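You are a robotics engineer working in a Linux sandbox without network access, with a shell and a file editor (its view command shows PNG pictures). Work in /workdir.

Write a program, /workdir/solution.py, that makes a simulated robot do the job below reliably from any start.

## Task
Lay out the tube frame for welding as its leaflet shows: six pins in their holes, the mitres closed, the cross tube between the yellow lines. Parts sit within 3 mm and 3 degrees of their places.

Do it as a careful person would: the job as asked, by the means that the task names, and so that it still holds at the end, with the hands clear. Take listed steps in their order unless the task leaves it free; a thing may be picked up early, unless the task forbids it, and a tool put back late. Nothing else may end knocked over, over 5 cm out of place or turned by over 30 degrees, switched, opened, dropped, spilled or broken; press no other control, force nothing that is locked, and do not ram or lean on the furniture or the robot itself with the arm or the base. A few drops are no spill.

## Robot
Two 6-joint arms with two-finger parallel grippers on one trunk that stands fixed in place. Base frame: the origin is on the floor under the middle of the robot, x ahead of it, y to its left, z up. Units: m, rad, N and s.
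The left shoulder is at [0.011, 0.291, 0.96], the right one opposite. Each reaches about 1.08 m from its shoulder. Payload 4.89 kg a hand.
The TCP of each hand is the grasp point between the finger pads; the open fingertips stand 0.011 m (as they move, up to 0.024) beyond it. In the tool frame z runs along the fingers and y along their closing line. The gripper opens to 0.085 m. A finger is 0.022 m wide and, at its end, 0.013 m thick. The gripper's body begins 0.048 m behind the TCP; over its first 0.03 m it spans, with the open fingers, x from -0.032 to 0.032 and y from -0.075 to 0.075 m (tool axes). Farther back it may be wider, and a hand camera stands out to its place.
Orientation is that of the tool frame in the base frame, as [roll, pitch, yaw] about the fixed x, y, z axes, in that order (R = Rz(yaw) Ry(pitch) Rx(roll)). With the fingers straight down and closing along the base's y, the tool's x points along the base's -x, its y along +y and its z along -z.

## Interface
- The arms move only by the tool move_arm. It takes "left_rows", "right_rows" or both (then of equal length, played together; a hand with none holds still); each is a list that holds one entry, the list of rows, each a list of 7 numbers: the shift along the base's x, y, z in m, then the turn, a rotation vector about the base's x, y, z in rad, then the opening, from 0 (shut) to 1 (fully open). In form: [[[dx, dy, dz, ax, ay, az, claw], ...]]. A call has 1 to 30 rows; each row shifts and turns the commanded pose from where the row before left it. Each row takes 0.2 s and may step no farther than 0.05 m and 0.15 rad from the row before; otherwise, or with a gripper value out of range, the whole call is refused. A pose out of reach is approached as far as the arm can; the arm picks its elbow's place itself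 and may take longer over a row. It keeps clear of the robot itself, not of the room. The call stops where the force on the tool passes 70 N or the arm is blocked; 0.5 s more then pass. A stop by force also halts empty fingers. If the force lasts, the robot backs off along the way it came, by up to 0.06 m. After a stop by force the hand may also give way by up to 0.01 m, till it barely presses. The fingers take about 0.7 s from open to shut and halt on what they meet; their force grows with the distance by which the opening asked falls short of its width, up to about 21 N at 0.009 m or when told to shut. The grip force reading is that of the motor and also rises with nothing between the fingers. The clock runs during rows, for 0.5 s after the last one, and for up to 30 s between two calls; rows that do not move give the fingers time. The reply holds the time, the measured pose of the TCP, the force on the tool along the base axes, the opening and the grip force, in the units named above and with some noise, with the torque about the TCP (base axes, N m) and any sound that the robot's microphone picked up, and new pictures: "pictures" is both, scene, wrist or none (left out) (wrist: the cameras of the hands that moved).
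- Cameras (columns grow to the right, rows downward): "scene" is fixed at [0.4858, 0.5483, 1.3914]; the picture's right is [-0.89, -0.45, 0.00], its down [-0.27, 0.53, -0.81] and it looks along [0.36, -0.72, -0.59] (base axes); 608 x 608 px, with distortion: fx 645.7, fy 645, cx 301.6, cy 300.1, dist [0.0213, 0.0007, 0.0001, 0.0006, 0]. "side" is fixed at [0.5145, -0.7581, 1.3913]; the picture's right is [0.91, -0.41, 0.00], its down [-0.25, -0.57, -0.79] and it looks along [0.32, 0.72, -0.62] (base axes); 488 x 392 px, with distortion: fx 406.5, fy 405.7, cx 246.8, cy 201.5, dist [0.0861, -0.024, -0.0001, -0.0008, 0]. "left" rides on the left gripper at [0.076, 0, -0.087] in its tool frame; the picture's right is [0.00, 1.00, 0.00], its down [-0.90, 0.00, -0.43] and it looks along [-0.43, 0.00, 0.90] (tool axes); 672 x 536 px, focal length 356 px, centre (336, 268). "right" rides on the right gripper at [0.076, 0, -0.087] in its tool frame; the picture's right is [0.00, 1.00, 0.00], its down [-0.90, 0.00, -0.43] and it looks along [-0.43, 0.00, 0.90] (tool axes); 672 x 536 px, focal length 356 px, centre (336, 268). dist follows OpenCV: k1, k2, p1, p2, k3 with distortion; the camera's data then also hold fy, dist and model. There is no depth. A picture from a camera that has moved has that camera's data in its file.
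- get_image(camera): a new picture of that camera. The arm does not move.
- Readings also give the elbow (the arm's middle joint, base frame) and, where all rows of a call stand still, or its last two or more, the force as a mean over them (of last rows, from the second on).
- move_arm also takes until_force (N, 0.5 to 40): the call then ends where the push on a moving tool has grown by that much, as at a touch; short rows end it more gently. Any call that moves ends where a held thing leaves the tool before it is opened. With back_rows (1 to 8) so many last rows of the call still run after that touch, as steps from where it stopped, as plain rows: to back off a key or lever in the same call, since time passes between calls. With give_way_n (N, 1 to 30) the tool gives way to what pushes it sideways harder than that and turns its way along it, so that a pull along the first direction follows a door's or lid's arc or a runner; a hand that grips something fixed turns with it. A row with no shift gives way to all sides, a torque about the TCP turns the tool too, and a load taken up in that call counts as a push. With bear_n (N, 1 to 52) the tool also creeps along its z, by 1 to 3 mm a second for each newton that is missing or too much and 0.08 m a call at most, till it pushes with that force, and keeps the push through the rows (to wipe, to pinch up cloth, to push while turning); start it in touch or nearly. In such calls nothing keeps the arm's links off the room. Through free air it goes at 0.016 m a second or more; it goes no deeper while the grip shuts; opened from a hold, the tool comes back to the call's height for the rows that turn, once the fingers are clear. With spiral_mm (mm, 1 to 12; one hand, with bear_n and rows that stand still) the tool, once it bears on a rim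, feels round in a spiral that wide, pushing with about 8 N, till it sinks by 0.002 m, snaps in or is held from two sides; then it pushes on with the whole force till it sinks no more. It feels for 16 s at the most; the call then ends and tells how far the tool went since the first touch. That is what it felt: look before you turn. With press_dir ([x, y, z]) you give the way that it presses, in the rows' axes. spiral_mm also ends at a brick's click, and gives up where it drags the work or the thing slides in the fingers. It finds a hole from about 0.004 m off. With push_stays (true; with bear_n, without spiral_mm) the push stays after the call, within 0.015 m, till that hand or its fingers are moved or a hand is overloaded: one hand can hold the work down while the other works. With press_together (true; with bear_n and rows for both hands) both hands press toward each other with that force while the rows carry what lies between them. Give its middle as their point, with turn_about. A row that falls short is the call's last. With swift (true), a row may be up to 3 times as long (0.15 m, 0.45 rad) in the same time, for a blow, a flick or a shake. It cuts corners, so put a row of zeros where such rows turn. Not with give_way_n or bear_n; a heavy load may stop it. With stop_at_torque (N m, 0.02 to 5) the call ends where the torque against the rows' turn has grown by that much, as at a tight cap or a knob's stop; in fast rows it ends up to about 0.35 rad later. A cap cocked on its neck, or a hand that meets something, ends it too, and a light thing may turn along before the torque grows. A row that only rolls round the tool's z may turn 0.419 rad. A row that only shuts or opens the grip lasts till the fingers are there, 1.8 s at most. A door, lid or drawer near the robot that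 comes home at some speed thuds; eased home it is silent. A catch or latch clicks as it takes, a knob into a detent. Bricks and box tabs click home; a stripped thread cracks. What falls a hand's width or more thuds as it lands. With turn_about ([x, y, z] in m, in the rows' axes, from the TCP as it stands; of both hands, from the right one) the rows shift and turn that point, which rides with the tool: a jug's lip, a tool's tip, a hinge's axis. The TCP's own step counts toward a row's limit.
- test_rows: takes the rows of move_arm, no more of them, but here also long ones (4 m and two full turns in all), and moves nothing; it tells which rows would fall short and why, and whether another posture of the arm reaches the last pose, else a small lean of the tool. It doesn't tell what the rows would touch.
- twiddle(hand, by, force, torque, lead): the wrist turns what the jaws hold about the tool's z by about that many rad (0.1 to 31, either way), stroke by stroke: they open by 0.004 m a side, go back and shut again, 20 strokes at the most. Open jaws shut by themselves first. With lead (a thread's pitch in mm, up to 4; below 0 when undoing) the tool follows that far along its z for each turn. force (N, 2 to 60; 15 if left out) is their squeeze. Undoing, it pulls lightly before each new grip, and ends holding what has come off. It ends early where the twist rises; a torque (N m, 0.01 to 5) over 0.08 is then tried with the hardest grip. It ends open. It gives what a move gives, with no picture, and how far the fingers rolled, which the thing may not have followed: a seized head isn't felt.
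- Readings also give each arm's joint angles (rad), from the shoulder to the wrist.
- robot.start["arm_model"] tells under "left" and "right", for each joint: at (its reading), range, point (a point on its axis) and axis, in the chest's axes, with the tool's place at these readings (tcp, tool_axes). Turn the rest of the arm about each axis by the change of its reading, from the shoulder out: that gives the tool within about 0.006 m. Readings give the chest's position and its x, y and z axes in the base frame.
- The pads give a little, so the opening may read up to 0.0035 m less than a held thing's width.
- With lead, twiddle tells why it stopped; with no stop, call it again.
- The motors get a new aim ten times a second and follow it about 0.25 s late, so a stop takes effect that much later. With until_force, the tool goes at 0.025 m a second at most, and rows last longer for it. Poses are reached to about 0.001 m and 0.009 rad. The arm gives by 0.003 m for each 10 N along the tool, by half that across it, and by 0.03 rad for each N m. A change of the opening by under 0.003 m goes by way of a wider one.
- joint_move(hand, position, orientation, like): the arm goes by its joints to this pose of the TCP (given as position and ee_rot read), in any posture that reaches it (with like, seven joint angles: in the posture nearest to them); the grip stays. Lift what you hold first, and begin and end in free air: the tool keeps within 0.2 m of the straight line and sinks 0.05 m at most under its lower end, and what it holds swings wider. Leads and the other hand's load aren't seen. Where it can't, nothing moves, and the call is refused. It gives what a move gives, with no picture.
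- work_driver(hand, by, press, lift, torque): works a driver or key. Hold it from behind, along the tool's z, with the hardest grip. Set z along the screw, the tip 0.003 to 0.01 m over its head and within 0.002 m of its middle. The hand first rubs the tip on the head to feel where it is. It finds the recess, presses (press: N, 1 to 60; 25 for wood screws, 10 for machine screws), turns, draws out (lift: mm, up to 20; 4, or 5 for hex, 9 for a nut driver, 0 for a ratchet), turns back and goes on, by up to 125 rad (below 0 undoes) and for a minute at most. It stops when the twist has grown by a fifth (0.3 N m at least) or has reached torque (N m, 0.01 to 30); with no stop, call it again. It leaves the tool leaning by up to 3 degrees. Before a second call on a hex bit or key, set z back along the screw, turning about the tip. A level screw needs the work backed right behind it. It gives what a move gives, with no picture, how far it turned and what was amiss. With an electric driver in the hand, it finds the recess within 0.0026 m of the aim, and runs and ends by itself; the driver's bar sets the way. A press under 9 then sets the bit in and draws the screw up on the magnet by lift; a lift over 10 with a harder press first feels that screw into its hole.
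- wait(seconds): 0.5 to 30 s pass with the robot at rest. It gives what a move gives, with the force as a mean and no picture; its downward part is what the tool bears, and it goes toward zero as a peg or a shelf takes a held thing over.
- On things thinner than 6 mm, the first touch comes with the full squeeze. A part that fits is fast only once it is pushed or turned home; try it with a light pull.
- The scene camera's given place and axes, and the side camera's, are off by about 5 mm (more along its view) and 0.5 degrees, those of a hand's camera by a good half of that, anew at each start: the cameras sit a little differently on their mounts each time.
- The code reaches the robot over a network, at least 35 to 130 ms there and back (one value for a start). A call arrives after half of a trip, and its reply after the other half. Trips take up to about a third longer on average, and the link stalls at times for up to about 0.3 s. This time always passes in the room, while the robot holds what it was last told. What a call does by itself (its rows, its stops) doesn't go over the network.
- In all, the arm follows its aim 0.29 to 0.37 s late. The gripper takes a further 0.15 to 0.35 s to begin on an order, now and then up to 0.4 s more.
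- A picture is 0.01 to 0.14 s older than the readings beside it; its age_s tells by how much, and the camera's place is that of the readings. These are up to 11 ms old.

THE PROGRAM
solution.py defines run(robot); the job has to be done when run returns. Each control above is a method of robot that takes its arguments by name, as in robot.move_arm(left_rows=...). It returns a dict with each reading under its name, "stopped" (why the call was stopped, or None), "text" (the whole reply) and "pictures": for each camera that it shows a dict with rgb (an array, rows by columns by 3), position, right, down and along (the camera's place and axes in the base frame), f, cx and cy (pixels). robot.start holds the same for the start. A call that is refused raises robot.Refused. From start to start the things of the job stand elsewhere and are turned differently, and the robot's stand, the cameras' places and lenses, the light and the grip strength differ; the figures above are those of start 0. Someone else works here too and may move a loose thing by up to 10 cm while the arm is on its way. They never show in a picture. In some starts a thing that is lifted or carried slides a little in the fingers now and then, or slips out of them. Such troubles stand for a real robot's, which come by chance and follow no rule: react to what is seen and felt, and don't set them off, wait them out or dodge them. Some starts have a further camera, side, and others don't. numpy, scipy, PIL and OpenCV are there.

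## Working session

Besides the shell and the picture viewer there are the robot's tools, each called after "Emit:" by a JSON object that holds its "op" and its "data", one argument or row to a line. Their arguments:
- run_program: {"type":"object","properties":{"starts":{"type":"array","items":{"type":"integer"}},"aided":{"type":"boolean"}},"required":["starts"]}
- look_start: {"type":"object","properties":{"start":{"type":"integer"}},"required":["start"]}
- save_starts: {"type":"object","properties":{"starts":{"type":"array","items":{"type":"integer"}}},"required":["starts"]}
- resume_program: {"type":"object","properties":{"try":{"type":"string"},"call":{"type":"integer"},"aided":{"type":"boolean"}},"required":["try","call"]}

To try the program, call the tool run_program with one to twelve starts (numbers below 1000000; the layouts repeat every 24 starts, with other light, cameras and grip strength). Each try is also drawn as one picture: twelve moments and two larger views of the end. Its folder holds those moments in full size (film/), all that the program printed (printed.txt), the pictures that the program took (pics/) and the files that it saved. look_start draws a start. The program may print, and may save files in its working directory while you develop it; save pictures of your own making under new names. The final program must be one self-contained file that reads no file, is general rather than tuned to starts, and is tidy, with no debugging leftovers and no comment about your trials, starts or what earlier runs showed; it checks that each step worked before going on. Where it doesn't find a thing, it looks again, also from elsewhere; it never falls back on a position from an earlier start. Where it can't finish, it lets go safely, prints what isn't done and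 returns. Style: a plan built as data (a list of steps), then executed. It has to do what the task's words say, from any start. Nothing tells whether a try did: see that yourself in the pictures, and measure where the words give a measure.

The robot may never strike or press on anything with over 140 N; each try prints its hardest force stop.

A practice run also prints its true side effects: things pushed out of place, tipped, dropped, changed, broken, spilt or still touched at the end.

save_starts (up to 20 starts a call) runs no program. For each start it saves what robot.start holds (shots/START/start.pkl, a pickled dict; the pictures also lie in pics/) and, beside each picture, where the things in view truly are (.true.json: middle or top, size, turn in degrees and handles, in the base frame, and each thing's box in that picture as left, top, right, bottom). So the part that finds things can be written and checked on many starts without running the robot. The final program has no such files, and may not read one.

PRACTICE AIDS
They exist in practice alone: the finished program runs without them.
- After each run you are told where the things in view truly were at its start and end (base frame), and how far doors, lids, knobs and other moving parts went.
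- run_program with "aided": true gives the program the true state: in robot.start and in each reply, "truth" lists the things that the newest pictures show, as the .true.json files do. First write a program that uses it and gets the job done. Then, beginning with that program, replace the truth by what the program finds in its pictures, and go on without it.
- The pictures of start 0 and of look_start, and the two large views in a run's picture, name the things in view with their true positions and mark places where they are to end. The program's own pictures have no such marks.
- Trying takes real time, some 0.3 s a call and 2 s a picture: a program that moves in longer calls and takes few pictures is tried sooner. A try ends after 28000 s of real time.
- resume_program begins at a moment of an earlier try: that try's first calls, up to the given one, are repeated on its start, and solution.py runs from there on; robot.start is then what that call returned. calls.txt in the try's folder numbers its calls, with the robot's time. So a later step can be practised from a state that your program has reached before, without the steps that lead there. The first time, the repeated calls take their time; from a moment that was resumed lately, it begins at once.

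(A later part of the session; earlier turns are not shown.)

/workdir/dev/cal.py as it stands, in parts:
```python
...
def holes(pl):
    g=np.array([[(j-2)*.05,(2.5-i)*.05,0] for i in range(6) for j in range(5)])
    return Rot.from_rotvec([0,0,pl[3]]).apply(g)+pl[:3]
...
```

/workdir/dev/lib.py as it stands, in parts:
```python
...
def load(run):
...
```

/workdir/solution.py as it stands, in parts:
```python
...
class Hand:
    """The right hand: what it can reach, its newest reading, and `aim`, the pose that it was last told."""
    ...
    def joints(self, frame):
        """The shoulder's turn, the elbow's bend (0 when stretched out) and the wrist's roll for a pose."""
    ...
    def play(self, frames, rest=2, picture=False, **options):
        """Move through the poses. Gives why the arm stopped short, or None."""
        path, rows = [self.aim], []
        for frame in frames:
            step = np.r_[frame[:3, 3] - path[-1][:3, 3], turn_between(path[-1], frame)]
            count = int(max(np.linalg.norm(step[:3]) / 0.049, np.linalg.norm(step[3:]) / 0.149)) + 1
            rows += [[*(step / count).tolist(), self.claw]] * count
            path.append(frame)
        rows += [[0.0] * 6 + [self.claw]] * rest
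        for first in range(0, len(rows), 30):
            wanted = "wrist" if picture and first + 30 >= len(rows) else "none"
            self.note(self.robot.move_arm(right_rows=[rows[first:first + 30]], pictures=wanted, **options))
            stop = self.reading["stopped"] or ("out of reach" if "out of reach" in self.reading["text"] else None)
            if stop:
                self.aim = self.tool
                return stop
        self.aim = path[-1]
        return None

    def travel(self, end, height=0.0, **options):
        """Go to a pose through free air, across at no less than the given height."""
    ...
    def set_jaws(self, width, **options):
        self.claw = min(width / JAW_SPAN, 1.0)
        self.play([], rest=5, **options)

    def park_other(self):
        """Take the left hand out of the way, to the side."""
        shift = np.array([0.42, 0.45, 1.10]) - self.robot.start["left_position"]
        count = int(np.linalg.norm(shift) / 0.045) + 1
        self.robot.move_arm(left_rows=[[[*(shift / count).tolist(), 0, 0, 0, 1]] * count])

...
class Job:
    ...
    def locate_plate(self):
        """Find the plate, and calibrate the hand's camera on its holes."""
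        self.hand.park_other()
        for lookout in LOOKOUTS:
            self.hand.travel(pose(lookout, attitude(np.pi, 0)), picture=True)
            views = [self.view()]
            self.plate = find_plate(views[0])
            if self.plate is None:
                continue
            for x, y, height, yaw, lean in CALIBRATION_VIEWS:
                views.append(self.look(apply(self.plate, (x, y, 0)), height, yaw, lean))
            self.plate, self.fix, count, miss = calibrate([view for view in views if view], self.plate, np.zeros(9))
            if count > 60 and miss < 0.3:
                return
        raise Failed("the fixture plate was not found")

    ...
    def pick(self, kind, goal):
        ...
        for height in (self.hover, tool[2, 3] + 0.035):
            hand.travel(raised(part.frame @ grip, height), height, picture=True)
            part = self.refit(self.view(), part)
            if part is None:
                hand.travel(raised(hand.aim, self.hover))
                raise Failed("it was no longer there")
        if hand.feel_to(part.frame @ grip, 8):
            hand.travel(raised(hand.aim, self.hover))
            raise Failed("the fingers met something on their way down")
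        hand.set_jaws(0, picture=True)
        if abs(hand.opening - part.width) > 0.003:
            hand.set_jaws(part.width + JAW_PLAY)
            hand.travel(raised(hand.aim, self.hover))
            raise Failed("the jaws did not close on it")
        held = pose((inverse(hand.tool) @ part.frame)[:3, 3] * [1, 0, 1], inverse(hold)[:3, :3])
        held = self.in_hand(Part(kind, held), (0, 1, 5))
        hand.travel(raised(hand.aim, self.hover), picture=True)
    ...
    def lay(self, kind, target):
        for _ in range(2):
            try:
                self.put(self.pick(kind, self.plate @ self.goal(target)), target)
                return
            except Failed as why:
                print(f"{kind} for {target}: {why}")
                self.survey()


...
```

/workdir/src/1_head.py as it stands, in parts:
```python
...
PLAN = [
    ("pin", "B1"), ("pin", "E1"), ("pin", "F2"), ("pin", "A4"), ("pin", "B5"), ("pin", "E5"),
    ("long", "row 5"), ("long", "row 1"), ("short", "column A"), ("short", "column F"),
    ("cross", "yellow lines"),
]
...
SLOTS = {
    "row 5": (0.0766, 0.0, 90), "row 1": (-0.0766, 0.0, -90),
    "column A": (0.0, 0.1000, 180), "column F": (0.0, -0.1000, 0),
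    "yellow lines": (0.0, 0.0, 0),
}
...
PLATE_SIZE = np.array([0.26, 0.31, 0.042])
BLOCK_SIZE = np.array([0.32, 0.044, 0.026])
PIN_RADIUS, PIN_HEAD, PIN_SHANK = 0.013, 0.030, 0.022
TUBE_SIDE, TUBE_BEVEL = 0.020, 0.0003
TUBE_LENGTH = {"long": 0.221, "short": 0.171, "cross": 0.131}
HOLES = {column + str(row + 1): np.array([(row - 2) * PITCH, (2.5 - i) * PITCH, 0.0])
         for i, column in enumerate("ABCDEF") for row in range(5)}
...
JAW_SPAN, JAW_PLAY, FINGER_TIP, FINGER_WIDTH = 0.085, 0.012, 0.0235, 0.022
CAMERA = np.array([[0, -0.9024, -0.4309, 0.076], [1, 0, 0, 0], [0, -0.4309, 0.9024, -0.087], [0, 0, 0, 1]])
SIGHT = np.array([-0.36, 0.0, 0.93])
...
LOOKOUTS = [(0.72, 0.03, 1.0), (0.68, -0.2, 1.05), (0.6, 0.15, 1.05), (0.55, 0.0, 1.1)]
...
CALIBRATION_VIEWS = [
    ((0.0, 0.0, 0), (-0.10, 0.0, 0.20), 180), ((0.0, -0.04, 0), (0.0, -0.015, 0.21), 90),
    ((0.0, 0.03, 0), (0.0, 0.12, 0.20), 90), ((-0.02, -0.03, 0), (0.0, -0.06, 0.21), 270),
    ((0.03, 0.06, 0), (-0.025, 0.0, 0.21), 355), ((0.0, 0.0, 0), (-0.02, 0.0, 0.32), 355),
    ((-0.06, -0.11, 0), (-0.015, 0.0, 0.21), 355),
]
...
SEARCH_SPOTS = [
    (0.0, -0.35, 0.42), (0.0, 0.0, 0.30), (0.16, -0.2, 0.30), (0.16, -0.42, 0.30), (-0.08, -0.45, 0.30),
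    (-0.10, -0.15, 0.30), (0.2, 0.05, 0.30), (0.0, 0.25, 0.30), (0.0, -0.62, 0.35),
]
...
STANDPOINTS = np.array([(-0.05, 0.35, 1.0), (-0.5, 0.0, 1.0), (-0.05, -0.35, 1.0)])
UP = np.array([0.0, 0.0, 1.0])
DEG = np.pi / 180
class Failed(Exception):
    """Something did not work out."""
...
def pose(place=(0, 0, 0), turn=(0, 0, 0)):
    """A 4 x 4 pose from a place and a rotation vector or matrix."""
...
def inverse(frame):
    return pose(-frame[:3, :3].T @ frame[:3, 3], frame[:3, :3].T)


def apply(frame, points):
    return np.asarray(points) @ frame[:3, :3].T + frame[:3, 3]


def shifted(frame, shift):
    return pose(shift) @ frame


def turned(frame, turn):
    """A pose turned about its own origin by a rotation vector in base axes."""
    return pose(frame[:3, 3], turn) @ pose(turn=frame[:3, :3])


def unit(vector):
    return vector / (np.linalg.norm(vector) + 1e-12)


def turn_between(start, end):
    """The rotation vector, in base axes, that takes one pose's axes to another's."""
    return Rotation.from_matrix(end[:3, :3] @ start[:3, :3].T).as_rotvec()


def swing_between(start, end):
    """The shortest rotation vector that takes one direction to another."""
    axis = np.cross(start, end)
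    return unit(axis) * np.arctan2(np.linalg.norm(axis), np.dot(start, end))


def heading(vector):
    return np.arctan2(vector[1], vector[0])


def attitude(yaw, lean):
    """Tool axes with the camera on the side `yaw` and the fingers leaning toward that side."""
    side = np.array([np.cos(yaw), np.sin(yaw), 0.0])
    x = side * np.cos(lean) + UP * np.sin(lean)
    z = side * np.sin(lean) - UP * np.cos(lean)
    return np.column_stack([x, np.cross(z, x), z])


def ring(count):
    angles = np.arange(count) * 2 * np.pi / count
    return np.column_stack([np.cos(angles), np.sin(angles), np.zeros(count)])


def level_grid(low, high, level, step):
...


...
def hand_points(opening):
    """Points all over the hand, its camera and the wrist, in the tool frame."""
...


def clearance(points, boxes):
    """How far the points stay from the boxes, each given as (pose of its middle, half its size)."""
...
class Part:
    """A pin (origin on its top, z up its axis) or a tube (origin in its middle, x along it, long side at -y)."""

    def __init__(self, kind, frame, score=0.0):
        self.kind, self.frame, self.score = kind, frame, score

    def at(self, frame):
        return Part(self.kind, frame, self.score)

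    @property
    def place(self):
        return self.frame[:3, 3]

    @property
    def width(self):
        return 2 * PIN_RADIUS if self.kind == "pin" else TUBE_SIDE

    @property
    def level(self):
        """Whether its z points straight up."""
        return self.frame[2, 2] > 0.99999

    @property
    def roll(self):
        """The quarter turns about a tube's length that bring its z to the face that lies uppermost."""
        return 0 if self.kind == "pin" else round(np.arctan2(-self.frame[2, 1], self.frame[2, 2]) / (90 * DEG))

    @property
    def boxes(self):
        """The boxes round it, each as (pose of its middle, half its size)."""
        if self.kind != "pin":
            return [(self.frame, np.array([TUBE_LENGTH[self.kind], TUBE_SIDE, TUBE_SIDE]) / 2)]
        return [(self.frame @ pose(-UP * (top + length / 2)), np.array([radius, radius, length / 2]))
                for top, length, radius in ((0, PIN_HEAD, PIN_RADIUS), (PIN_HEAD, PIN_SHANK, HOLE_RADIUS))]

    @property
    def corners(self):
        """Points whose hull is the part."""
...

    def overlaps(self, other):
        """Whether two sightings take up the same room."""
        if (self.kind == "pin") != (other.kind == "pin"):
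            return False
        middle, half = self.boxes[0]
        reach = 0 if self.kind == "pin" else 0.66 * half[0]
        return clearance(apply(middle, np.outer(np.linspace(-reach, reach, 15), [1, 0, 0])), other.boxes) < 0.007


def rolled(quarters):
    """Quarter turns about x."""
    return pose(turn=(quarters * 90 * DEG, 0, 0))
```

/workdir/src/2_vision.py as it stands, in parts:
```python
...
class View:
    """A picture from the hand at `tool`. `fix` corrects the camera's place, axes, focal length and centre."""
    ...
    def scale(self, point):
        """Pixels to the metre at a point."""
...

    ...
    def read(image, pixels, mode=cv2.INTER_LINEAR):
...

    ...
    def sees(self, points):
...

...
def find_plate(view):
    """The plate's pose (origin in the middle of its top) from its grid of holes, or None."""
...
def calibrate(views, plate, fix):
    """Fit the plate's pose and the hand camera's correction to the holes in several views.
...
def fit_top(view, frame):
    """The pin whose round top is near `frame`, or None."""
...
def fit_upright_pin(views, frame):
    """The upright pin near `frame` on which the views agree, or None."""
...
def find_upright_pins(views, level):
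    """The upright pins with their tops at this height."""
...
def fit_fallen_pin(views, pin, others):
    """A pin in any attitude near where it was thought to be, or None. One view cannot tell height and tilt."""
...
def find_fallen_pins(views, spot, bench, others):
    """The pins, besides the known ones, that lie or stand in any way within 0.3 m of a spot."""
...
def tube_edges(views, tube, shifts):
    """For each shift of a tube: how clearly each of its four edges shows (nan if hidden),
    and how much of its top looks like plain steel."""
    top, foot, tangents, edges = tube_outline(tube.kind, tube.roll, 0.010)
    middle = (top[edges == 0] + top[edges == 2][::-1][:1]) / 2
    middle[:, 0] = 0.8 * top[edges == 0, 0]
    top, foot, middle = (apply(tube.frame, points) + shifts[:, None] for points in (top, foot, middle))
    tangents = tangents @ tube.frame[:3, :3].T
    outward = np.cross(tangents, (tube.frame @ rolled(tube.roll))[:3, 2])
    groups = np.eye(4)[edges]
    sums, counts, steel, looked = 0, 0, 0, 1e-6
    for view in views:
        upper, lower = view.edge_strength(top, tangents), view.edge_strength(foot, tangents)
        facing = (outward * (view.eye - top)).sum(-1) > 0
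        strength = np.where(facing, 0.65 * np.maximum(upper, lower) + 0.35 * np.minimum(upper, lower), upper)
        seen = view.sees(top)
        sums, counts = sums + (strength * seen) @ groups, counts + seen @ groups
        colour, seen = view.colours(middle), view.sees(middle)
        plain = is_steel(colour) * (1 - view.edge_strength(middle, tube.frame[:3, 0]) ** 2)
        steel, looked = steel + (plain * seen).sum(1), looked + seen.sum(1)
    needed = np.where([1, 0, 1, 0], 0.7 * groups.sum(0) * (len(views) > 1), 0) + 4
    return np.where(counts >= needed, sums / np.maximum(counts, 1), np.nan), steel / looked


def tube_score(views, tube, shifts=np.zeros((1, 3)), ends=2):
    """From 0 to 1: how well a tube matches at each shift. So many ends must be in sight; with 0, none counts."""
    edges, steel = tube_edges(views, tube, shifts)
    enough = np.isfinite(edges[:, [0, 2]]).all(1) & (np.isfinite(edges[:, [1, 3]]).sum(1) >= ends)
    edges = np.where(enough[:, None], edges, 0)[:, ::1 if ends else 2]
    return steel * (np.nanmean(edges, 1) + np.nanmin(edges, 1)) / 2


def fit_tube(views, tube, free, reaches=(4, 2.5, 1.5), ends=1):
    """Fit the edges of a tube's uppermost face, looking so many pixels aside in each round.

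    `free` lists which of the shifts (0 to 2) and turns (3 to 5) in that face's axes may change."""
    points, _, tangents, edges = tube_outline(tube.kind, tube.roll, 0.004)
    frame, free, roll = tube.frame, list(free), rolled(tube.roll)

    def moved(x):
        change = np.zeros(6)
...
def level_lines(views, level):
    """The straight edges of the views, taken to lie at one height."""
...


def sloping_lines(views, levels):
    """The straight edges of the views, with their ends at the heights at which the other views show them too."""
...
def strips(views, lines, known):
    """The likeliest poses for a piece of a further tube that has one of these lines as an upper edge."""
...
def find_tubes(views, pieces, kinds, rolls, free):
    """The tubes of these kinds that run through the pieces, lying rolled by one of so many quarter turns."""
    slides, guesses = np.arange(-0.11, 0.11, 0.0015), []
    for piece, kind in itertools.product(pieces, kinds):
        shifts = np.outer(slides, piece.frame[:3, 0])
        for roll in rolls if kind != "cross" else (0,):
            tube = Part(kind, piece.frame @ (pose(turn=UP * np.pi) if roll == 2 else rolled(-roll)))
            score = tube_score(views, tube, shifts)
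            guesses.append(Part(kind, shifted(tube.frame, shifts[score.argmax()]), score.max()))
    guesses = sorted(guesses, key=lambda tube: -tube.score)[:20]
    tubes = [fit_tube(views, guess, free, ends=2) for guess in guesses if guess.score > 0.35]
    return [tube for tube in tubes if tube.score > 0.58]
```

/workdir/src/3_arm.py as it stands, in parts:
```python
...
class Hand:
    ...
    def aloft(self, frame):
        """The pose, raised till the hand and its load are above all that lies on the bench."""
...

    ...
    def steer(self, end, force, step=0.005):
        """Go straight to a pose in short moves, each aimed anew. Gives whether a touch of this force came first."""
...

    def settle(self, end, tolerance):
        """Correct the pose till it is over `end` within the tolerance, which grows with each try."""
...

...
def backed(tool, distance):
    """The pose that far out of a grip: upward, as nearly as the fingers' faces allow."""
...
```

```bash
cd /workdir && python3 - <<'E'
s=open('src/1_head.py').read()
a=s.index("    def overlaps(self, other):"); b=s.index("def rolled(quarters)")
s=s[:a]+'''    @property
    def spine(self):
        """Points along its middle line, short of the ends."""
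        if self.kind == "pin":
            return apply(self.frame, -np.outer(np.linspace(0.006, PIN_HEAD + PIN_SHANK - 0.008, 9), UP))
        half = TUBE_LENGTH[self.kind] / 2 - (0.012 if self.kind == "cross" else 0.024)
        return apply(self.frame, np.outer(np.linspace(-half, half, 41), [1, 0, 0]))

    def overlaps(self, other):
        """Whether the two would take up the same room."""
        return np.linalg.norm(self.spine[:, None] - other.spine, axis=-1).min() < 0.015

    def covers(self, other):
        """Whether it keeps the other from going straight up or coming straight down."""
        apart = self.spine[:, None] - other.spine
        return ((np.linalg.norm(apart[..., :2], axis=-1) < 0.017) & (apart[..., 2] > -0.008)).any()


'''+s[b:]
open('src/1_head.py','w').write(s)
s=open('src/2_vision.py').read()
s=s.replace("0.7 * groups.sum(0) * (len(views) > 1), 0) + 4","groups.sum(0) * (len(views) > 1), 0) + 4")
s=s.replace('''    """From 0 to 1: how well a tube matches at each shift. So many ends must be in sight; with 0, none counts."""
    edges, steel = tube_edges(views, tube, shifts)
    enough = np.isfinite(edges[:, [0, 2]]).all(1) & (np.isfinite(edges[:, [1, 3]]).sum(1) >= ends)
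    edges = np.where(enough[:, None], edges, 0)[:, ::1 if ends else 2]
''','''    """From 0 to 1: how well a tube matches at each shift. Of its `ends`, "both", those "in sight" or "none" count."""
    edges, steel = tube_edges(views, tube, shifts)
    enough = np.isfinite(edges if ends == "both" else edges[:, ::2]).all(1)
    edges = np.where(enough[:, None], edges[:, ::2] if ends == "none" else edges, 0)
''')
s=s.replace("shifts=np.zeros((1, 3)), ends=2)",'shifts=np.zeros((1, 3)), ends="both")').replace("1.5), ends=1)",'1.5), ends="in sight")').replace("ends=0)",'ends="none")').replace("free, ends=2)",'free, ends="both")')
open('src/2_vision.py','w').write(s)
E
cat > src/4_job.py <<'E'

# ---------------------------------------------------------------- choosing a grip

def pin_holds():
    """From above for an upright pin, and ever more from the side, with the finger tips just past its axis."""
    options = [(cost, pose(turn=attitude(0, lean * DEG))) for cost, lean in ((0, 35), (2, 39), (2, 30))]
    for lean, shallow in itertools.product(np.array([45, 55, 65, 75, 90, 105, 120, 135, 150]) * DEG, (0, 0.003)):
        axes = attitude(0, lean)
        past = (0.0105 - FINGER_WIDTH / 2 * abs(np.cos(lean))) / np.sin(lean) - shallow
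        depth = min(PIN_HEAD - 0.004 - past * np.cos(lean) - FINGER_WIDTH / 2 * np.sin(lean), 0.016)
        cost = 3 + 2 * abs(lean - 55 * DEG) + 600 * shallow
        options.append((cost, pose(-UP * depth - (FINGER_TIP - past) * axes[:, 2], axes)))
    return options


def tube_holds(tube):
    """Across the tube with the pads over its middle, best with the camera right above a shorter tube's end."""
    options, best_lean = [], 18 if tube.kind == "long" else 5
    for side, lean, gap, offset in itertools.product((0, np.pi), (-30, -19, -7, 5, 11, 18, 24, 30, 38, 46),
                                                     (0.003, 0.007), (0, 0.022, -0.022, 0.04, -0.04)):
        cost = abs(lean - best_lean) / 8 + 3 * (lean < 0) + 500 * (gap - 0.003) + 200 * abs(offset)
        axes = attitude(0, lean * DEG)
        height = gap - TUBE_SIDE / 2 - FINGER_TIP * axes[2, 2] + FINGER_WIDTH / 2 * abs(axes[0, 2])
        hold = pose((offset - 0.016 * axes[0, 2], 0, height), axes)
        options.append((cost, rolled(tube.roll) @ pose(turn=UP * side) @ hold))
    return options


def holds(part):
    """Ways to hold a part, the cheapest first: (cost, the tool's pose in the part's frame)."""
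    return sorted(pin_holds() if part.kind == "pin" else tube_holds(part), key=lambda option: option[0])


def alike(kind, frame):
    """The poses in which a part is placed just as at `frame`: (cost, pose)."""
    if kind == "pin":
        turns = [UP * angle * DEG for angle in range(0, 360, 10)]
    else:
        turns = [(0, 0, 0), (0, np.pi, 0)] + [UP * np.pi, (np.pi, 0, 0)] * (kind == "cross")
    return [(0, frame @ pose(turn=turn)) for turn in turns]


def graspable(part):
    """The poses as which a part may be gripped; the closing jaws take out a small turn: (cost, pose)."""
    if part.kind == "pin":
        return alike("pin", part.frame)
    return [(abs(angle) / 4, turned(part.frame, UP * angle * DEG)) for angle in (0, 4, -4, 8, -8)]


def roomiest(tube, others):
    """The pose close to a tube's in which it stays farthest from the others, seen from above."""
    shifts = level_grid((-0.003, -0.003), (0.0031, 0.0031), 0, 0.00025).reshape(-1, 3)
    sides = ring(8) @ tube.frame[:3, :3].T
    reach = (tube.corners @ sides.T).max(0) + shifts @ sides.T
    gaps = np.array([((other.corners @ sides.T).min(0) - reach).max(1) for other in others] + [np.ones(len(shifts))])
    tightness = np.exp(-gaps / 0.0005).sum(0) + 2 * np.linalg.norm(shifts, axis=1)
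    return shifted(tube.frame, shifts[tightness.argmin()])


def sits_at(part, goal):
    """Whether a part is in this place, with a good margin."""
    miss = inverse(goal) @ part.frame
    if part.kind == "pin":
        return part.level and np.linalg.norm(miss[:3, 3]) < 0.0025
    facing = abs(miss[1, 1]) if part.kind == "cross" else miss[1, 1]
    limits = (0.002, 0.001 if part.kind == "long" else 0.0016, 0.002)
    return (np.abs(miss[:3, 3]) < limits).all() and abs(miss[0, 0]) > np.cos(1.3 * DEG) and facing > 0.98


# ---------------------------------------------------------------- what is where

class Bench:
    """The plate, the pin block and the parts, as last seen."""

    def __init__(self, plate):
        self.plate, self.level = plate, plate[2, 3] - PLATE_SIZE[2]
        self.block, self.parts = None, []

    def goal(self, target):
        if target in HOLES:
            return self.plate @ pose(HOLES[target] + UP * PIN_HEAD)
        x, y, turn = SLOTS[target]
        return self.plate @ pose((x, y, TUBE_SIDE / 2), UP * turn * DEG)

    def does(self, part, step):
        kind, target = step
        return part.kind == kind and sits_at(part, self.goal(target))

    def open_steps(self, plan):
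        return [step for step in plan if not any(self.does(part, step) for part in self.parts)]

    def spare(self):
        return [part for part in self.parts if not any(self.does(part, step) for step in PLAN)]

    def missing(self):
        """The kinds of which not all are accounted for."""
        wanted, known = [kind for kind, _ in PLAN], [part.kind for part in self.parts]
        return [kind for kind in ("pin", *TUBE_LENGTH) if known.count(kind) < wanted.count(kind)]

    def obstacles(self, but):
        plate = (self.plate @ pose(-UP * PLATE_SIZE[2] / 2), PLATE_SIZE / 2)
        top = (pose(UP * (self.level - 1)), np.array([9, 9, 1]))
        block = [] if self.block is None else [(self.block, BLOCK_SIZE / 2)]
        return [top, plate] + block + [box for part in self.parts if part is not but for box in part.boxes]

    def headroom(self):
        """The height above which nothing is in the way."""
        return max([self.plate[2, 3] + PIN_HEAD] + [part.corners[:, 2].max() for part in self.parts]) + 0.014

    def rests(self, part):
        """Free places in which to put a part down for a while: (cost, pose). A tube that is held by
        its flat faces is laid across the two front pins, so that there is room for a finger under it."""
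        if part.kind == "pin":
            spots = itertools.product((-0.025, -0.075, 0.025), (0, -0.05, 0.05), (180, 135, 225, 90, 270))
            options = [(abs(yaw - 180) / 45 + 10 * abs(y) + 10 * abs(x + 0.025),
                        pose((x, y, PIN_RADIUS), attitude(yaw * DEG, 90 * DEG)) @ pose(UP * PIN_HEAD / 2))
                       for x, y, yaw in spots]
        elif part.roll % 2:
            middle = (HOLES["B1"] + HOLES["E1"]) / 2 + UP * (PIN_HEAD + TUBE_SIDE / 2)
            options = [(abs(tilt) / 5, pose(middle, UP * yaw * DEG) @ pose((0, 0, 0), (tilt * DEG, 0, 0)))
                       for yaw in (90, -90) for tilt in (15, -15, 22, -22)]
        else:
            spots = itertools.product(np.arange(-0.46, -0.2, 0.02), (0, 180))
            options = [(-3 * y, pose((-0.03, y, TUBE_SIDE / 2 - PLATE_SIZE[2]), UP * yaw * DEG)) for y, yaw in spots]
        options = [(cost, self.plate @ frame) for cost, frame in options]
        others = [other for other in self.parts if other is not part]
        room = 0.02 if part.roll % 2 else 0.045
        return [(cost, frame) for cost, frame in options
                if all(np.linalg.norm(part.at(frame).spine[:, None] - other.spine, axis=-1).min() > room - 0.006
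                       for other in others)]

    # ---- seeing

    def refit(self, views, part):
        """The part as these views show it, near where it was; None if it is not there."""
        if part.kind == "pin" and part.level:
            return fit_upright_pin(views, part.frame)
        if part.kind == "pin":
            return fit_fallen_pin(views, part, [pin for pin in self.parts if pin.kind == "pin" and pin is not part])
        joined = any(np.linalg.norm(part.place - self.goal(target)[:3, 3]) < 0.005 for target in SLOTS)
        free, reaches = (range(6), (4, 2.5, 1.5)) if len(views) > 1 else ((0, 1, 5), (7, 4, 2.5, 1.5))
        found = fit_tube(views, part, free, reaches, "none" if joined else "in sight")
        return found if found.score > 0.55 else None

    def rested(self, views, part):
        """The part, laid exactly level if it is about level on the bench, the plate or the pins."""
        if part.level and part.kind == "pin":
            return part
        if part.kind == "pin":
            middle = part.boxes[0][0]
            tilt, slack = swing_between(middle[:3, 2], middle[:3, 2] * [1, 1, 0]), 10 * DEG
        else:
            middle = part.frame
            tilt = swing_between((middle @ rolled(part.roll))[:3, 2], UP)
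            slack = 12 * DEG if abs(middle[2, 0]) < 0.02 else 0
        gaps = np.array([self.level, self.plate[2, 3], self.plate[2, 3] + PIN_HEAD]) + part.width / 2 - middle[2, 3]
        gap = gaps[np.abs(gaps).argmin()]
        if np.linalg.norm(tilt) > slack or abs(gap) > (0.004 if part.kind == "pin" else 0.002):
            return part
        part = part.at(shifted(turned(middle, tilt), UP * gap) @ inverse(middle) @ part.frame)
        return part if part.kind == "pin" else part.at(fit_tube(views, part, (0, 1, 5), (2.5, 1.5)).frame)

    def add(self, views, found):
        for part in sorted(found, key=lambda part: -part.score):
            if part.kind in self.missing() and not any(part.overlaps(other) for other in self.parts):
                self.parts.append(self.rested(views, part))

    def update(self, views, spot):
        """Check the known parts that these views show, then look in them for the missing ones."""
        for part in list(self.parts):
            seeing = [view for view in views if view.sees(part.spine).mean() > 0.7 and view.scale(part.place) > 600]
            if len(seeing) > 1:
                found = self.refit(seeing, part)
                self.parts.remove(part)
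                self.parts += [self.rested(seeing, found)] if found else []
        if "pin" in self.missing():
            for level in (self.level + BLOCK_SIZE[2], self.plate[2, 3]):
                self.add(views, find_upright_pins(views, level + PIN_HEAD))
            self.place_block()
        if "pin" in self.missing():
            self.add(views, find_fallen_pins(views, spot, self.level, [pin for pin in self.parts if pin.kind == "pin"]))
        for flat in (True, False):
            kinds = [kind for kind in self.missing() if kind != "pin"]
            if kinds:
                top = self.level + TUBE_SIDE
                lines = level_lines(views, top) if flat else sloping_lines(views, top + np.arange(-0.003, 0.09, 0.003))
                pieces = strips(views, lines, [tube for tube in self.parts if tube.kind != "pin"])
                rolls, free = ((0, 2), (0, 1, 5)) if flat else ((0, 2, 1, -1), range(6))
                self.add(views, find_tubes(views, pieces, kinds, rolls, free))

    def place_block(self):
        """Work out where the pin block is from the row of pins in it."""
        top = self.level + BLOCK_SIZE[2] + PIN_HEAD
        row = np.array([pin.place for pin in self.parts if pin.kind == "pin" and pin.level and abs(pin.place[2] - top) < 1e-3])
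        if len(row) == 6:
            along = np.linalg.svd(row - row.mean(0))[2][0]
            self.block = pose(row.mean(0) - UP * (PIN_HEAD + BLOCK_SIZE[2] / 2), UP * heading(along))


# ---------------------------------------------------------------- the job

class Job:
    """The steps that look at the bench and change it."""

    def __init__(self, robot):
        self.hand, self.fix, self.bench = Hand(robot), np.zeros(9), None

    # ---- looking

    def view(self):
        return View(self.hand.reading["pictures"]["right"], self.hand.tool, self.hand.opening, self.fix)

    def look(self, point, offset, yaw=340):
        """A picture of a point from this offset, or from as near to there as the arm reaches."""
        homeward = unit((self.hand.shoulder - point) * [1, 1, 0])
        for back, turn in itertools.product(np.arange(0, 0.5, 0.02), (0, -12, -24, -36)):
            eye = point + offset + back * homeward
            frame = pose(eye, attitude((yaw + turn) * DEG, 0))
            frame = turned(frame, swing_between(frame[:3, :3] @ SIGHT, point - eye)) @ pose(-CAMERA[:3, 3])
            if self.hand.reaches(self.hand.aloft(frame)):
                self.hand.travel(frame, picture=True)
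                return self.view()
        raise Failed("no view of that place is within reach")

    def locate_plate(self):
        """Find the plate, and calibrate the hand's camera on its holes."""
        self.hand.park_other()
        for lookout in LOOKOUTS:
            self.hand.travel(pose(lookout, attitude(np.pi, 0)), picture=True)
            views = [self.view()]
            plate = find_plate(views[0])
            if plate is None:
                continue
            self.hand.floor = Bench(plate).headroom()
            views += [self.look(apply(plate, point), offset, yaw) for point, offset, yaw in CALIBRATION_VIEWS]
            plate, fix, count, miss = calibrate(views, plate, np.zeros(9))
            if count > 60 and miss < 0.3:
                self.fix, self.bench = fix, Bench(plate)
                return
        raise Failed("the fixture plate was not found")

    def search(self, near=None):
        """Look round, first near the given place, till every part is accounted for."""
        bench = self.bench
        spots = [(apply(bench.plate, (x, y, 0)), height) for x, y, height in SEARCH_SPOTS]
        if near is not None:
            spots.sort(key=lambda spot: np.linalg.norm(spot[0] - near))
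            spots.insert(0, (np.array([*near[:2], bench.plate[2, 3]]), 0.28))
        self.hand.claw = 1.0
        for spot, height in spots:
            aim = spot - np.array([0.16, 0, 0]) * height
            bench.update([self.look(aim, height * standpoint + spot - aim) for standpoint in STANDPOINTS], spot)
            self.hand.floor = bench.headroom()
            if not bench.missing():
                return

    # ---- planning

    def best_pose(self, part, frames, hold):
        """Of these (cost, pose) for a part, the cheapest for a hand that holds it so: (cost, pose)."""
        hand, options = self.hand, []
        points, boxes = hand_points(part.width + JAW_PLAY), self.bench.obstacles(part)
        roll_now = hand.joints(hand.tool)[2]
        for cost, frame in frames:
            tool = frame @ hold
            if hand.reaches(tool) and apply(tool, points)[:, 2].min() > self.bench.level:
                above = hand.aloft(tool)
                _, elbow, roll, _ = hand.joints(above)
                if hand.reaches(above):
                    options.append((cost + 4 * max(0.7 - elbow, 0) + 0.3 * abs(roll - roll_now), frame))
        best = (np.inf, None)
        for cost, frame in sorted(options, key=lambda option: option[0]):
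            if cost < best[0]:
                tool = frame @ hold
                gap = clearance(apply(tool, points), boxes)
                gap = min(gap, clearance(apply(backed(tool, 0.02), points), boxes)) if gap > 0.001 else gap
                cost += np.inf if gap < 0.001 else 1500 * max(0.0028 - gap, 0) + 200 * max(0.006 - gap, 0)
                best = min(best, (cost, frame), key=lambda option: option[0])
        return best

    def best_grip(self, part, ends):
        """The cheapest way to take a part to one of these (cost, pose): (cost, hold, tool pose to pick it)."""
        best = (np.inf, None, None)
        for cost, hold in holds(part):
            if cost < best[0]:
                pick_cost, frame = self.best_pose(part, graspable(part), hold)
                if cost + pick_cost < best[0]:
                    cost += pick_cost + self.best_pose(part, ends, hold)[0]
                    best = min(best, (cost, hold, frame @ hold), key=lambda option: option[0])
        return best

    # ---- handling

    def pick(self, part, hold, tool):
        """Take a part, looking twice on the way down to it."""
        hand, bench = self.hand, self.bench
        grip = inverse(part.frame) @ tool
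        hand.claw = (part.width + JAW_PLAY) / JAW_SPAN
        hand.travel(backed(tool, 0.035), picture=True)
        bench.parts.remove(part)
        for distance in (0.035, 0.008):
            part = bench.refit([self.view()], part)
            if part is None:
                raise Failed("the part is no longer where it was")
            if hand.play([backed(part.frame @ grip, distance)], picture=distance > 0.01, until_force=8):
                raise Failed("the fingers met something on their way down")
        hand.steer(part.frame @ grip, 8)
        if np.linalg.norm((part.frame @ grip - hand.tool)[:3, 3]) > 0.004:
            raise Failed("the fingers met something on their way down")
        hand.set_jaws(0, picture=True)
        if abs(hand.opening - part.width) > 0.003:
            hand.set_jaws(hand.opening + JAW_PLAY)
            raise Failed("the jaws did not close on the part")
        frame = inverse(hand.tool) @ part.frame @ grip @ inverse(hold)
        frame = turned(frame, swing_between(frame[:3, :3] @ hold[:3, 1], (0, 1, 0)))
        hand.load = part.at(shifted(frame, (0, -part.at(frame).boxes[0][0][1, 3], 0)))
        if part.kind != "pin":
            hand.hold(fit_tube([self.view()], hand.held, (0, 1, 5), (7, 4, 2.5, 1.5)))
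        hand.steer(shifted(hand.tool, UP * 0.025), 15, step=0.012)

    def check_hold(self):
        """See whether the load has slid or turned in the fingers."""
        hand, view, held = self.hand, self.view(), self.hand.held
        if held.kind == "pin":
            if unit(view.eye - held.place) @ held.frame[:3, 2] > np.cos(15 * DEG):
                hand.hold(fit_top(view, held.frame) or held)
            return
        pads = hand.tool @ pose(UP * 0.012)
        starts = [pads @ pose(turn=(0, angle * DEG, 0)) @ inverse(pads) @ held.frame for angle in (0, 12, -12, 24, -24)]
        fits = [fit_tube([view], held.at(start), (0, 1, 2, 4, 5), (12, 7, 4, 2.5, 1.5)) for start in starts]
        best = max(fits, key=lambda fit: fit.score - 0.15 * np.linalg.norm(turn_between(held.frame, fit.frame)))
        if np.linalg.norm(turn_between(held.frame, best.frame)) < 4.5 * DEG and abs(best.place - held.place)[2] < 0.004:
            best = fit_tube([view], held, (0, 1, 5), (7, 4, 2.5, 1.5))
        hand.hold(best)

    def carry(self, ends):
        """Take the load to above the best of these (cost, pose). Gives that pose."""
        hold = inverse(self.hand.load.frame)
        _, frame = self.best_pose(self.hand.load, ends, hold)
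        if frame is None:
            raise Failed("the hand cannot get the part there")
        self.hand.travel(frame @ hold, picture=True)
        return frame

    def release(self):
        """Open the jaws and draw the hand back. Gives the part as it was held."""
        hand, part = self.hand, self.hand.held
        hand.load = None
        hand.set_jaws(part.width + JAW_PLAY + 0.012 * abs(hand.tool[2, 1]))
        hand.play([backed(hand.tool, 0.035)])
        hand.travel(hand.tool, picture=True)
        return part

    def lower_into(self, goal):
        """Lower the load into its hole or slot, trying a little to either side where it catches. Gives its pose."""
        hand, kind = self.hand, self.hand.load.kind
        depth, force, nudge = (PIN_SHANK, 6, 0.0015) if kind == "pin" else (TUBE_SIDE, 2.5, 0.001)
        for nudges in (0, 1, -1, 2, -2, 3, -3, 4, -4):
            self.carry(alike(kind, goal))
            self.check_hold()
            _, goal = self.best_pose(hand.load, alike(kind, goal), inverse(hand.load.frame))
            if goal is None:
                raise Failed("the part has turned too far in the fingers")
            entry = goal if kind == "pin" else roomiest(hand.load.at(goal), self.bench.parts)
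            tool = entry @ pose((nudges * nudge, 0, 0)) @ inverse(hand.load.frame)
            hand.travel(tool)
            hand.play([shifted(tool, UP * (PIN_HEAD + 0.008))], until_force=force)
            if not hand.steer(shifted(tool, UP * (depth + 0.004)), force):
                hand.settle(shifted(tool, UP * (depth + 0.004)), 0.0004)
                hand.steer(shifted(tool, -UP * 0.006), force)
            if hand.tool[2, 3] < tool[2, 3] + 0.4 * depth:
                hand.steer(shifted(hand.tool, -UP * 0.014), 8, step=0.007)
                return goal
        raise Failed("the part does not go in")

    def put(self, goal):
        """Put the load in its place, and see that it is there."""
        hand = self.hand
        goal = self.lower_into(goal)
        if hand.load.kind != "pin":
            hand.play([], picture=True)
            held = hand.held
            lying = turned(held.frame, swing_between(held.frame[:3, 2], goal[:3, 2]))
            lying = held.at(shifted(lying, UP * (goal[2, 3] - lying[2, 3])))
            hand.hold(fit_tube([self.view()], lying, (0, 1, 5), (7, 4, 2.5, 1.5)))
            hand.settle(goal @ inverse(hand.load.frame), 0.0004)
        part = self.release().at(goal)
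        found = self.bench.refit([self.view()], part)
        self.bench.parts.append(found or part)
        if not found or not sits_at(found, goal):
            raise Failed("the part does not sit where it should")

    def put_aside(self, rests):
        """Put the load down in the best of these (cost, pose), and look where it has come to lie."""
        hand = self.hand
        tool = self.carry(rests) @ inverse(hand.load.frame)
        if not hand.play([shifted(tool, UP * 0.012)], until_force=4):
            hand.steer(shifted(tool, -UP * 0.006), 4)
        self.search(self.release().place)

    def let_go(self):
        """Put down what is held, if anything, and raise the hand."""
        hand = self.hand
        if hand.load:
            _, rest = self.best_pose(hand.load, self.rests_for(hand.held), inverse(hand.load.frame))
            try:
                if rest is not None:
                    hand.travel(rest @ inverse(hand.load.frame))
                hand.play([shifted(hand.tool, UP * (self.bench.level - hand.tool[2, 3]))], until_force=4)
                self.release()
            except Failed as why:
                print(why)
        hand.play([backed(hand.tool, 0.03)])
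        hand.travel(hand.tool)

    def rests_for(self, part):
        return [(cost, pose_) for cost, frame in self.bench.rests(part) for _, pose_ in alike(part.kind, frame)]

    def lay(self, kind, target):
        """Make one move toward a step: put a part in its place, or first put aside one that is in the way or lies badly."""
        bench, goal = self.bench, self.bench.goal(target)
        spare = bench.spare()
        parts = [part for part in spare if part.kind == kind]
        if not parts:
            raise Failed("no such part was found")
        part = min(parts, key=lambda part: np.linalg.norm(part.place - goal[:3, 3]) - (kind == "pin" and not part.level))
        in_the_way = [other for other in spare if other is not part and (other.covers(part) or other.covers(part.at(goal)))]
        if not in_the_way:
            _, hold, tool = self.best_grip(part, alike(kind, goal))
            if hold is not None:
                self.pick(part, hold, tool)
                return self.put(goal)
        part = max(in_the_way or [part], key=lambda part: part.place[2])
        rests = self.rests_for(part)
        _, hold, tool = self.best_grip(part, rests)
        if hold is None:
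            raise Failed("no grip reaches the part")
        self.pick(part, hold, tool)
        self.put_aside(rests)

    def complete(self, plan):
        """Work at the first open step of the plan till none is left."""
        for _ in range(10):
            for kind, target in self.bench.open_steps(plan)[:1]:
                try:
                    self.lay(kind, target)
                except Failed as why:
                    print(f"{kind} for {target}: {why}")
                    near = self.hand.tool[:3, 3]
                    self.let_go()
                    self.search(near)
        if self.bench.open_steps(plan):
            raise Failed("a step keeps going wrong")

    def check_all(self):
        """Look the whole layout over, and mend what is out of place."""
        for _ in range(3):
            self.search(self.bench.plate[:3, 3])
            if not self.bench.open_steps(PLAN):
                return
            self.complete(PLAN)


def run(robot):
    job = Job(robot)
    try:
        job.locate_plate()
        job.search()
        for count in range(len(PLAN)):
            job.complete(PLAN[:count + 1])
        job.check_all()
    except (Failed, robot.Refused) as why:
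        print(f"Stopped: {why}")
    left = job.bench.open_steps(PLAN) if job.bench else PLAN
    print("Not done: " + ", ".join(f"{kind} at {target}" for kind, target in left) if left else "The frame is laid out.")
E
cat > dev/debug.py <<'E'


# ================= development logging (not part of the program) =================
import pickle as _pickle, sys as _sys, traceback as _tb, time as _time, random as _random
_run, _LOG, _JOB = run, [], []
_DROP = {}   #DROP
_dropped = set()
class _Spy:
    def __init__(s, robot): s.r=robot; s.start=robot.start; s.Refused=robot.Refused; s.n=0; s.rnd=_random.Random(str(robot.start['right_position'])+str(_DROP))
    def __getattr__(s, name):
        def call(**k):
            st=[f for f in _tb.extract_stack()[:-1] if f.name not in ('play','run','<module>','call','g','<genexpr>','<listcomp>')]
            names=[f.name for f in st]; fake=False
            J=_JOB[0] if _JOB else None
            if name=='move_arm' and J and J.hand.load and 'carry' in names and 'right_rows' in k:
                rows=k['right_rows'][0]; key=tuple(J.bench.open_steps(PLAN)[:1])
                moving=[i for i,r in enumerate(rows) if abs(r[0])+abs(r[1])>1e-3]
                if len(moving)>3 and key not in _dropped:
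                    _dropped.add(key)
                    if s.rnd.random()<_DROP.get(J.hand.load.kind,0):
                        i=s.rnd.choice(moving); rows=[list(r) for r in rows[:i+4]]
                        for r in rows[i:]: r[6]=J.hand.load.width/JAW_SPAN+0.1
                        k['right_rows']=[rows[:28]+[[0]*6+[rows[-1][6]]]*2]; k['pictures']='wrist'; fake=True
            t0=_time.time(); r=getattr(s.r,name)(**k); s.n+=1
            if fake: r=dict(r,stopped='DEV the held thing left the tool')
            e={a:b for a,b in r.items() if a not in('pictures',) and not a.startswith(('left_','chest'))}
            e['pictures']={c:{a:b for a,b in p.items() if a!='rgb'} for c,p in r.get('pictures',{}).items()}
            e.update(n=s.n,name=name,args=k,where=[f'{f.name}:{f.lineno}' for f in st[-4:]],wall=(t0,_time.time()))
            if J and J.hand.load: e['load']=J.hand.load.frame.copy()
            _LOG.append(e); return r
        return call
def _note(tag,**k): _LOG.append(dict(note=tag,**k))
def _wrap(cls,name):
    f=getattr(cls,name)
    def g(self,*a,**k):
        J=_JOB[0]; t0=_time.time(); before=_plain(J.bench.parts) if name=='update' else None
        try: out=f(self,*a,**k)
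        except Exception as ex:
            _note(name,args=[_plain(x) for x in a] if name in('lay',) else [],error=repr(ex)); raise
        if name=='refit' and len(a[0])>1: return out
        _note(name,args=[_plain(x) for x in a] if name in('lay','update') else [],out=_plain(J.hand.load) if name in('pick','check_hold') else _plain(out),plate=J.bench and J.bench.plate,block=J.bench and J.bench.block,fix=J.fix,before=before,
              loose=_plain(J.bench.parts) if name in('update','lay') else None,took=_time.time()-t0); return out
    setattr(cls,name,g)
def _plain(x):
    if isinstance(x,Part): return dict(vars(x))
    if isinstance(x,View): return 'view'
    if isinstance(x,(list,tuple)): return [_plain(y) for y in x]
    return x
for _c in (Job,Bench):
    for _n in ('locate_plate','update','refit','pick','check_hold','lay','drag'):
        if hasattr(_c,_n): _wrap(_c,_n)
_init=Job.__init__
def _i(self,robot): _init(self,robot); _JOB[:]=[self]
Job.__init__=_i
def run(robot):
    try: _run(_Spy(robot))
    finally:
        st={a:b for a,b in robot.start.items() if a!='pictures'}
        _pickle.dump([st]+_LOG,open('log.pkl','wb'))
E
cat > dev/build.sh <<'E'
#!/bin/bash
# build.sh [final | "{'pin':0.5}"]
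cd /workdir; cat src/*.py > solution.py
if [ "$1" != final ]; then sed "s/^_DROP = {}   #DROP/_DROP = ${1:-{\}}/" dev/debug.py >> solution.py; fi
python3 -m py_compile solution.py && wc -l solution.py; grep '^_DROP' solution.py; python3 -m pyflakes solution.py 2>/dev/null | head
E
dev/build.sh
```

```text
1341 solution.py
_DROP = {}
```

Emit:
{"op": "run_program", "data": {
  "starts": [3,5],
  "aided": true
}}

```text
start 3: the program ran to its end; ended at 1346 s after 656 calls; force stops 0; side effects: none; picture: runs/011_start3/film.png
truly, at the start (base frame, m): locating pin middle [0.953, -0.119, 0.77], turned -89.0 degrees; locating pin middle [0.954, -0.173, 0.77], turned -89.0 degrees; locating pin middle [0.955, -0.227, 0.77], turned -89.0 degrees; locating pin middle [0.957, -0.281, 0.77], turned -89.0 degrees; locating pin middle [0.958, -0.335, 0.77], turned -89.0 degrees; locating pin middle [0.959, -0.389, 0.77], turned -89.0 degrees; long mitred tube middle [0.729, -0.123, 0.75], turned -176.0 degrees; short mitred tube middle [0.763, -0.203, 0.75], turned -178.0 degrees; short mitred tube middle [0.745, -0.333, 0.75], turned 2.0 degrees; long mitred tube middle [0.778, -0.379, 0.75], turned -4.0 degrees; cross tube middle [0.813, -0.27, 0.75], turned 169.0 degrees; new roll middle [0.766, 0.405, 0.758], turned -90.0 degrees
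truly, at the end (base frame, m): locating pin middle [0.686, 0.16, 0.786], turned -68.0 degrees; locating pin middle [0.686, 0.01, 0.786], turned -68.0 degrees; locating pin middle [0.736, -0.04, 0.786], turned -67.0 degrees; locating pin middle [0.836, 0.21, 0.786], turned -59.0 degrees; locating pin middle [0.886, 0.16, 0.786], turned -19.0 degrees; locating pin middle [0.886, 0.01, 0.786], turned -56.0 degrees; long mitred tube middle [0.862, 0.086, 0.792], turned 90.0 degrees; short mitred tube middle [0.785, 0.185, 0.792], turned -180.0 degrees; short mitred tube middle [0.786, -0.017, 0.792], turned 0.0 degrees; long mitred tube middle [0.76, -0.378, 0.75], turned 179.0 degrees; cross tube middle [0.813, -0.27, 0.75], turned 169.0 degrees
short for column F: the part has turned too far in the fingers
short for column A: the part does not sit where it should
short for column A: the part is no longer where it was
short for column A: the part is no longer where it was
pin for E5: no grip reaches the part
long for row 1: the part does not go in
long for row 1: no grip reaches the part
pin for A4: no grip reaches the part
pin for A4: no grip reaches the part
Stopped: a step keeps going wrong
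Not done: pin at A4, long at row 1, short at column A, short at column F, cross at yellow lines

start 5: the program ran to its end; ended at 1358 s after 751 calls; force stops 0; side effects: none; picture: runs/011_start5/film.png
truly, at the start (base frame, m): locating pin middle [0.958, -0.104, 0.77], turned -92.0 degrees; locating pin middle [0.955, -0.158, 0.77], turned -92.0 degrees; locating pin middle [0.953, -0.212, 0.77], turned -92.0 degrees; locating pin middle [0.951, -0.266, 0.77], turned -92.0 degrees; locating pin middle [0.949, -0.32, 0.77], turned -92.0 degrees; locating pin middle [0.946, -0.374, 0.77], turned -92.0 degrees; long mitred tube middle [0.751, -0.151, 0.75], turned -173.0 degrees; short mitred tube middle [0.78, -0.215, 0.75], turned 179.0 degrees; short mitred tube middle [0.799, -0.316, 0.75], turned 4.0 degrees; long mitred tube middle [0.72, -0.399, 0.75], turned 8.0 degrees; cross tube middle [0.752, -0.272, 0.75], turned -1.0 degrees
truly, at the end (base frame, m): locating pin middle [0.686, 0.16, 0.786], turned -72.0 degrees; locating pin middle [0.686, 0.01, 0.786], turned -6.0 degrees; locating pin middle [0.771, 0.085, 0.795], turned -90.0 degrees; locating pin middle [0.836, 0.21, 0.786], turned -123.0 degrees; locating pin middle [0.886, 0.16, 0.786], turned -108.0 degrees; locating pin middle [0.984, 0.051, 0.753], turned -89.0 degrees; long mitred tube middle [0.751, -0.151, 0.75], turned -173.0 degrees; short mitred tube middle [0.78, -0.215, 0.75], turned 179.0 degrees; short mitred tube middle [0.799, -0.316, 0.75], turned 4.0 degrees; long mitred tube middle [0.72, -0.399, 0.75], turned 8.0 degrees; cross tube middle [0.752, -0.272, 0.75], turned -1.0 degrees; black pin block middle [0.952, -0.239, 0.753], turned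 -93.0 degrees
pin for E1: the part does not go in
pin for E1: the part does not go in
pin for E5: the part does not go in
pin for E5: no grip reaches the part
pin for E5: the part is no longer where it was
pin for E5: no grip reaches the part
pin for E5: no grip reaches the part
pin for E5: no grip reaches the part
pin for E5: no grip reaches the part
pin for E5: no grip reaches the part
pin for F2: the part does not go in
pin for F2: the part does not go in
Stopped: a step keeps going wrong
Not done: pin at F2, pin at A4, pin at E5, long at row 5, long at row 1, short at column A, short at column F, cross at yellow lines
```

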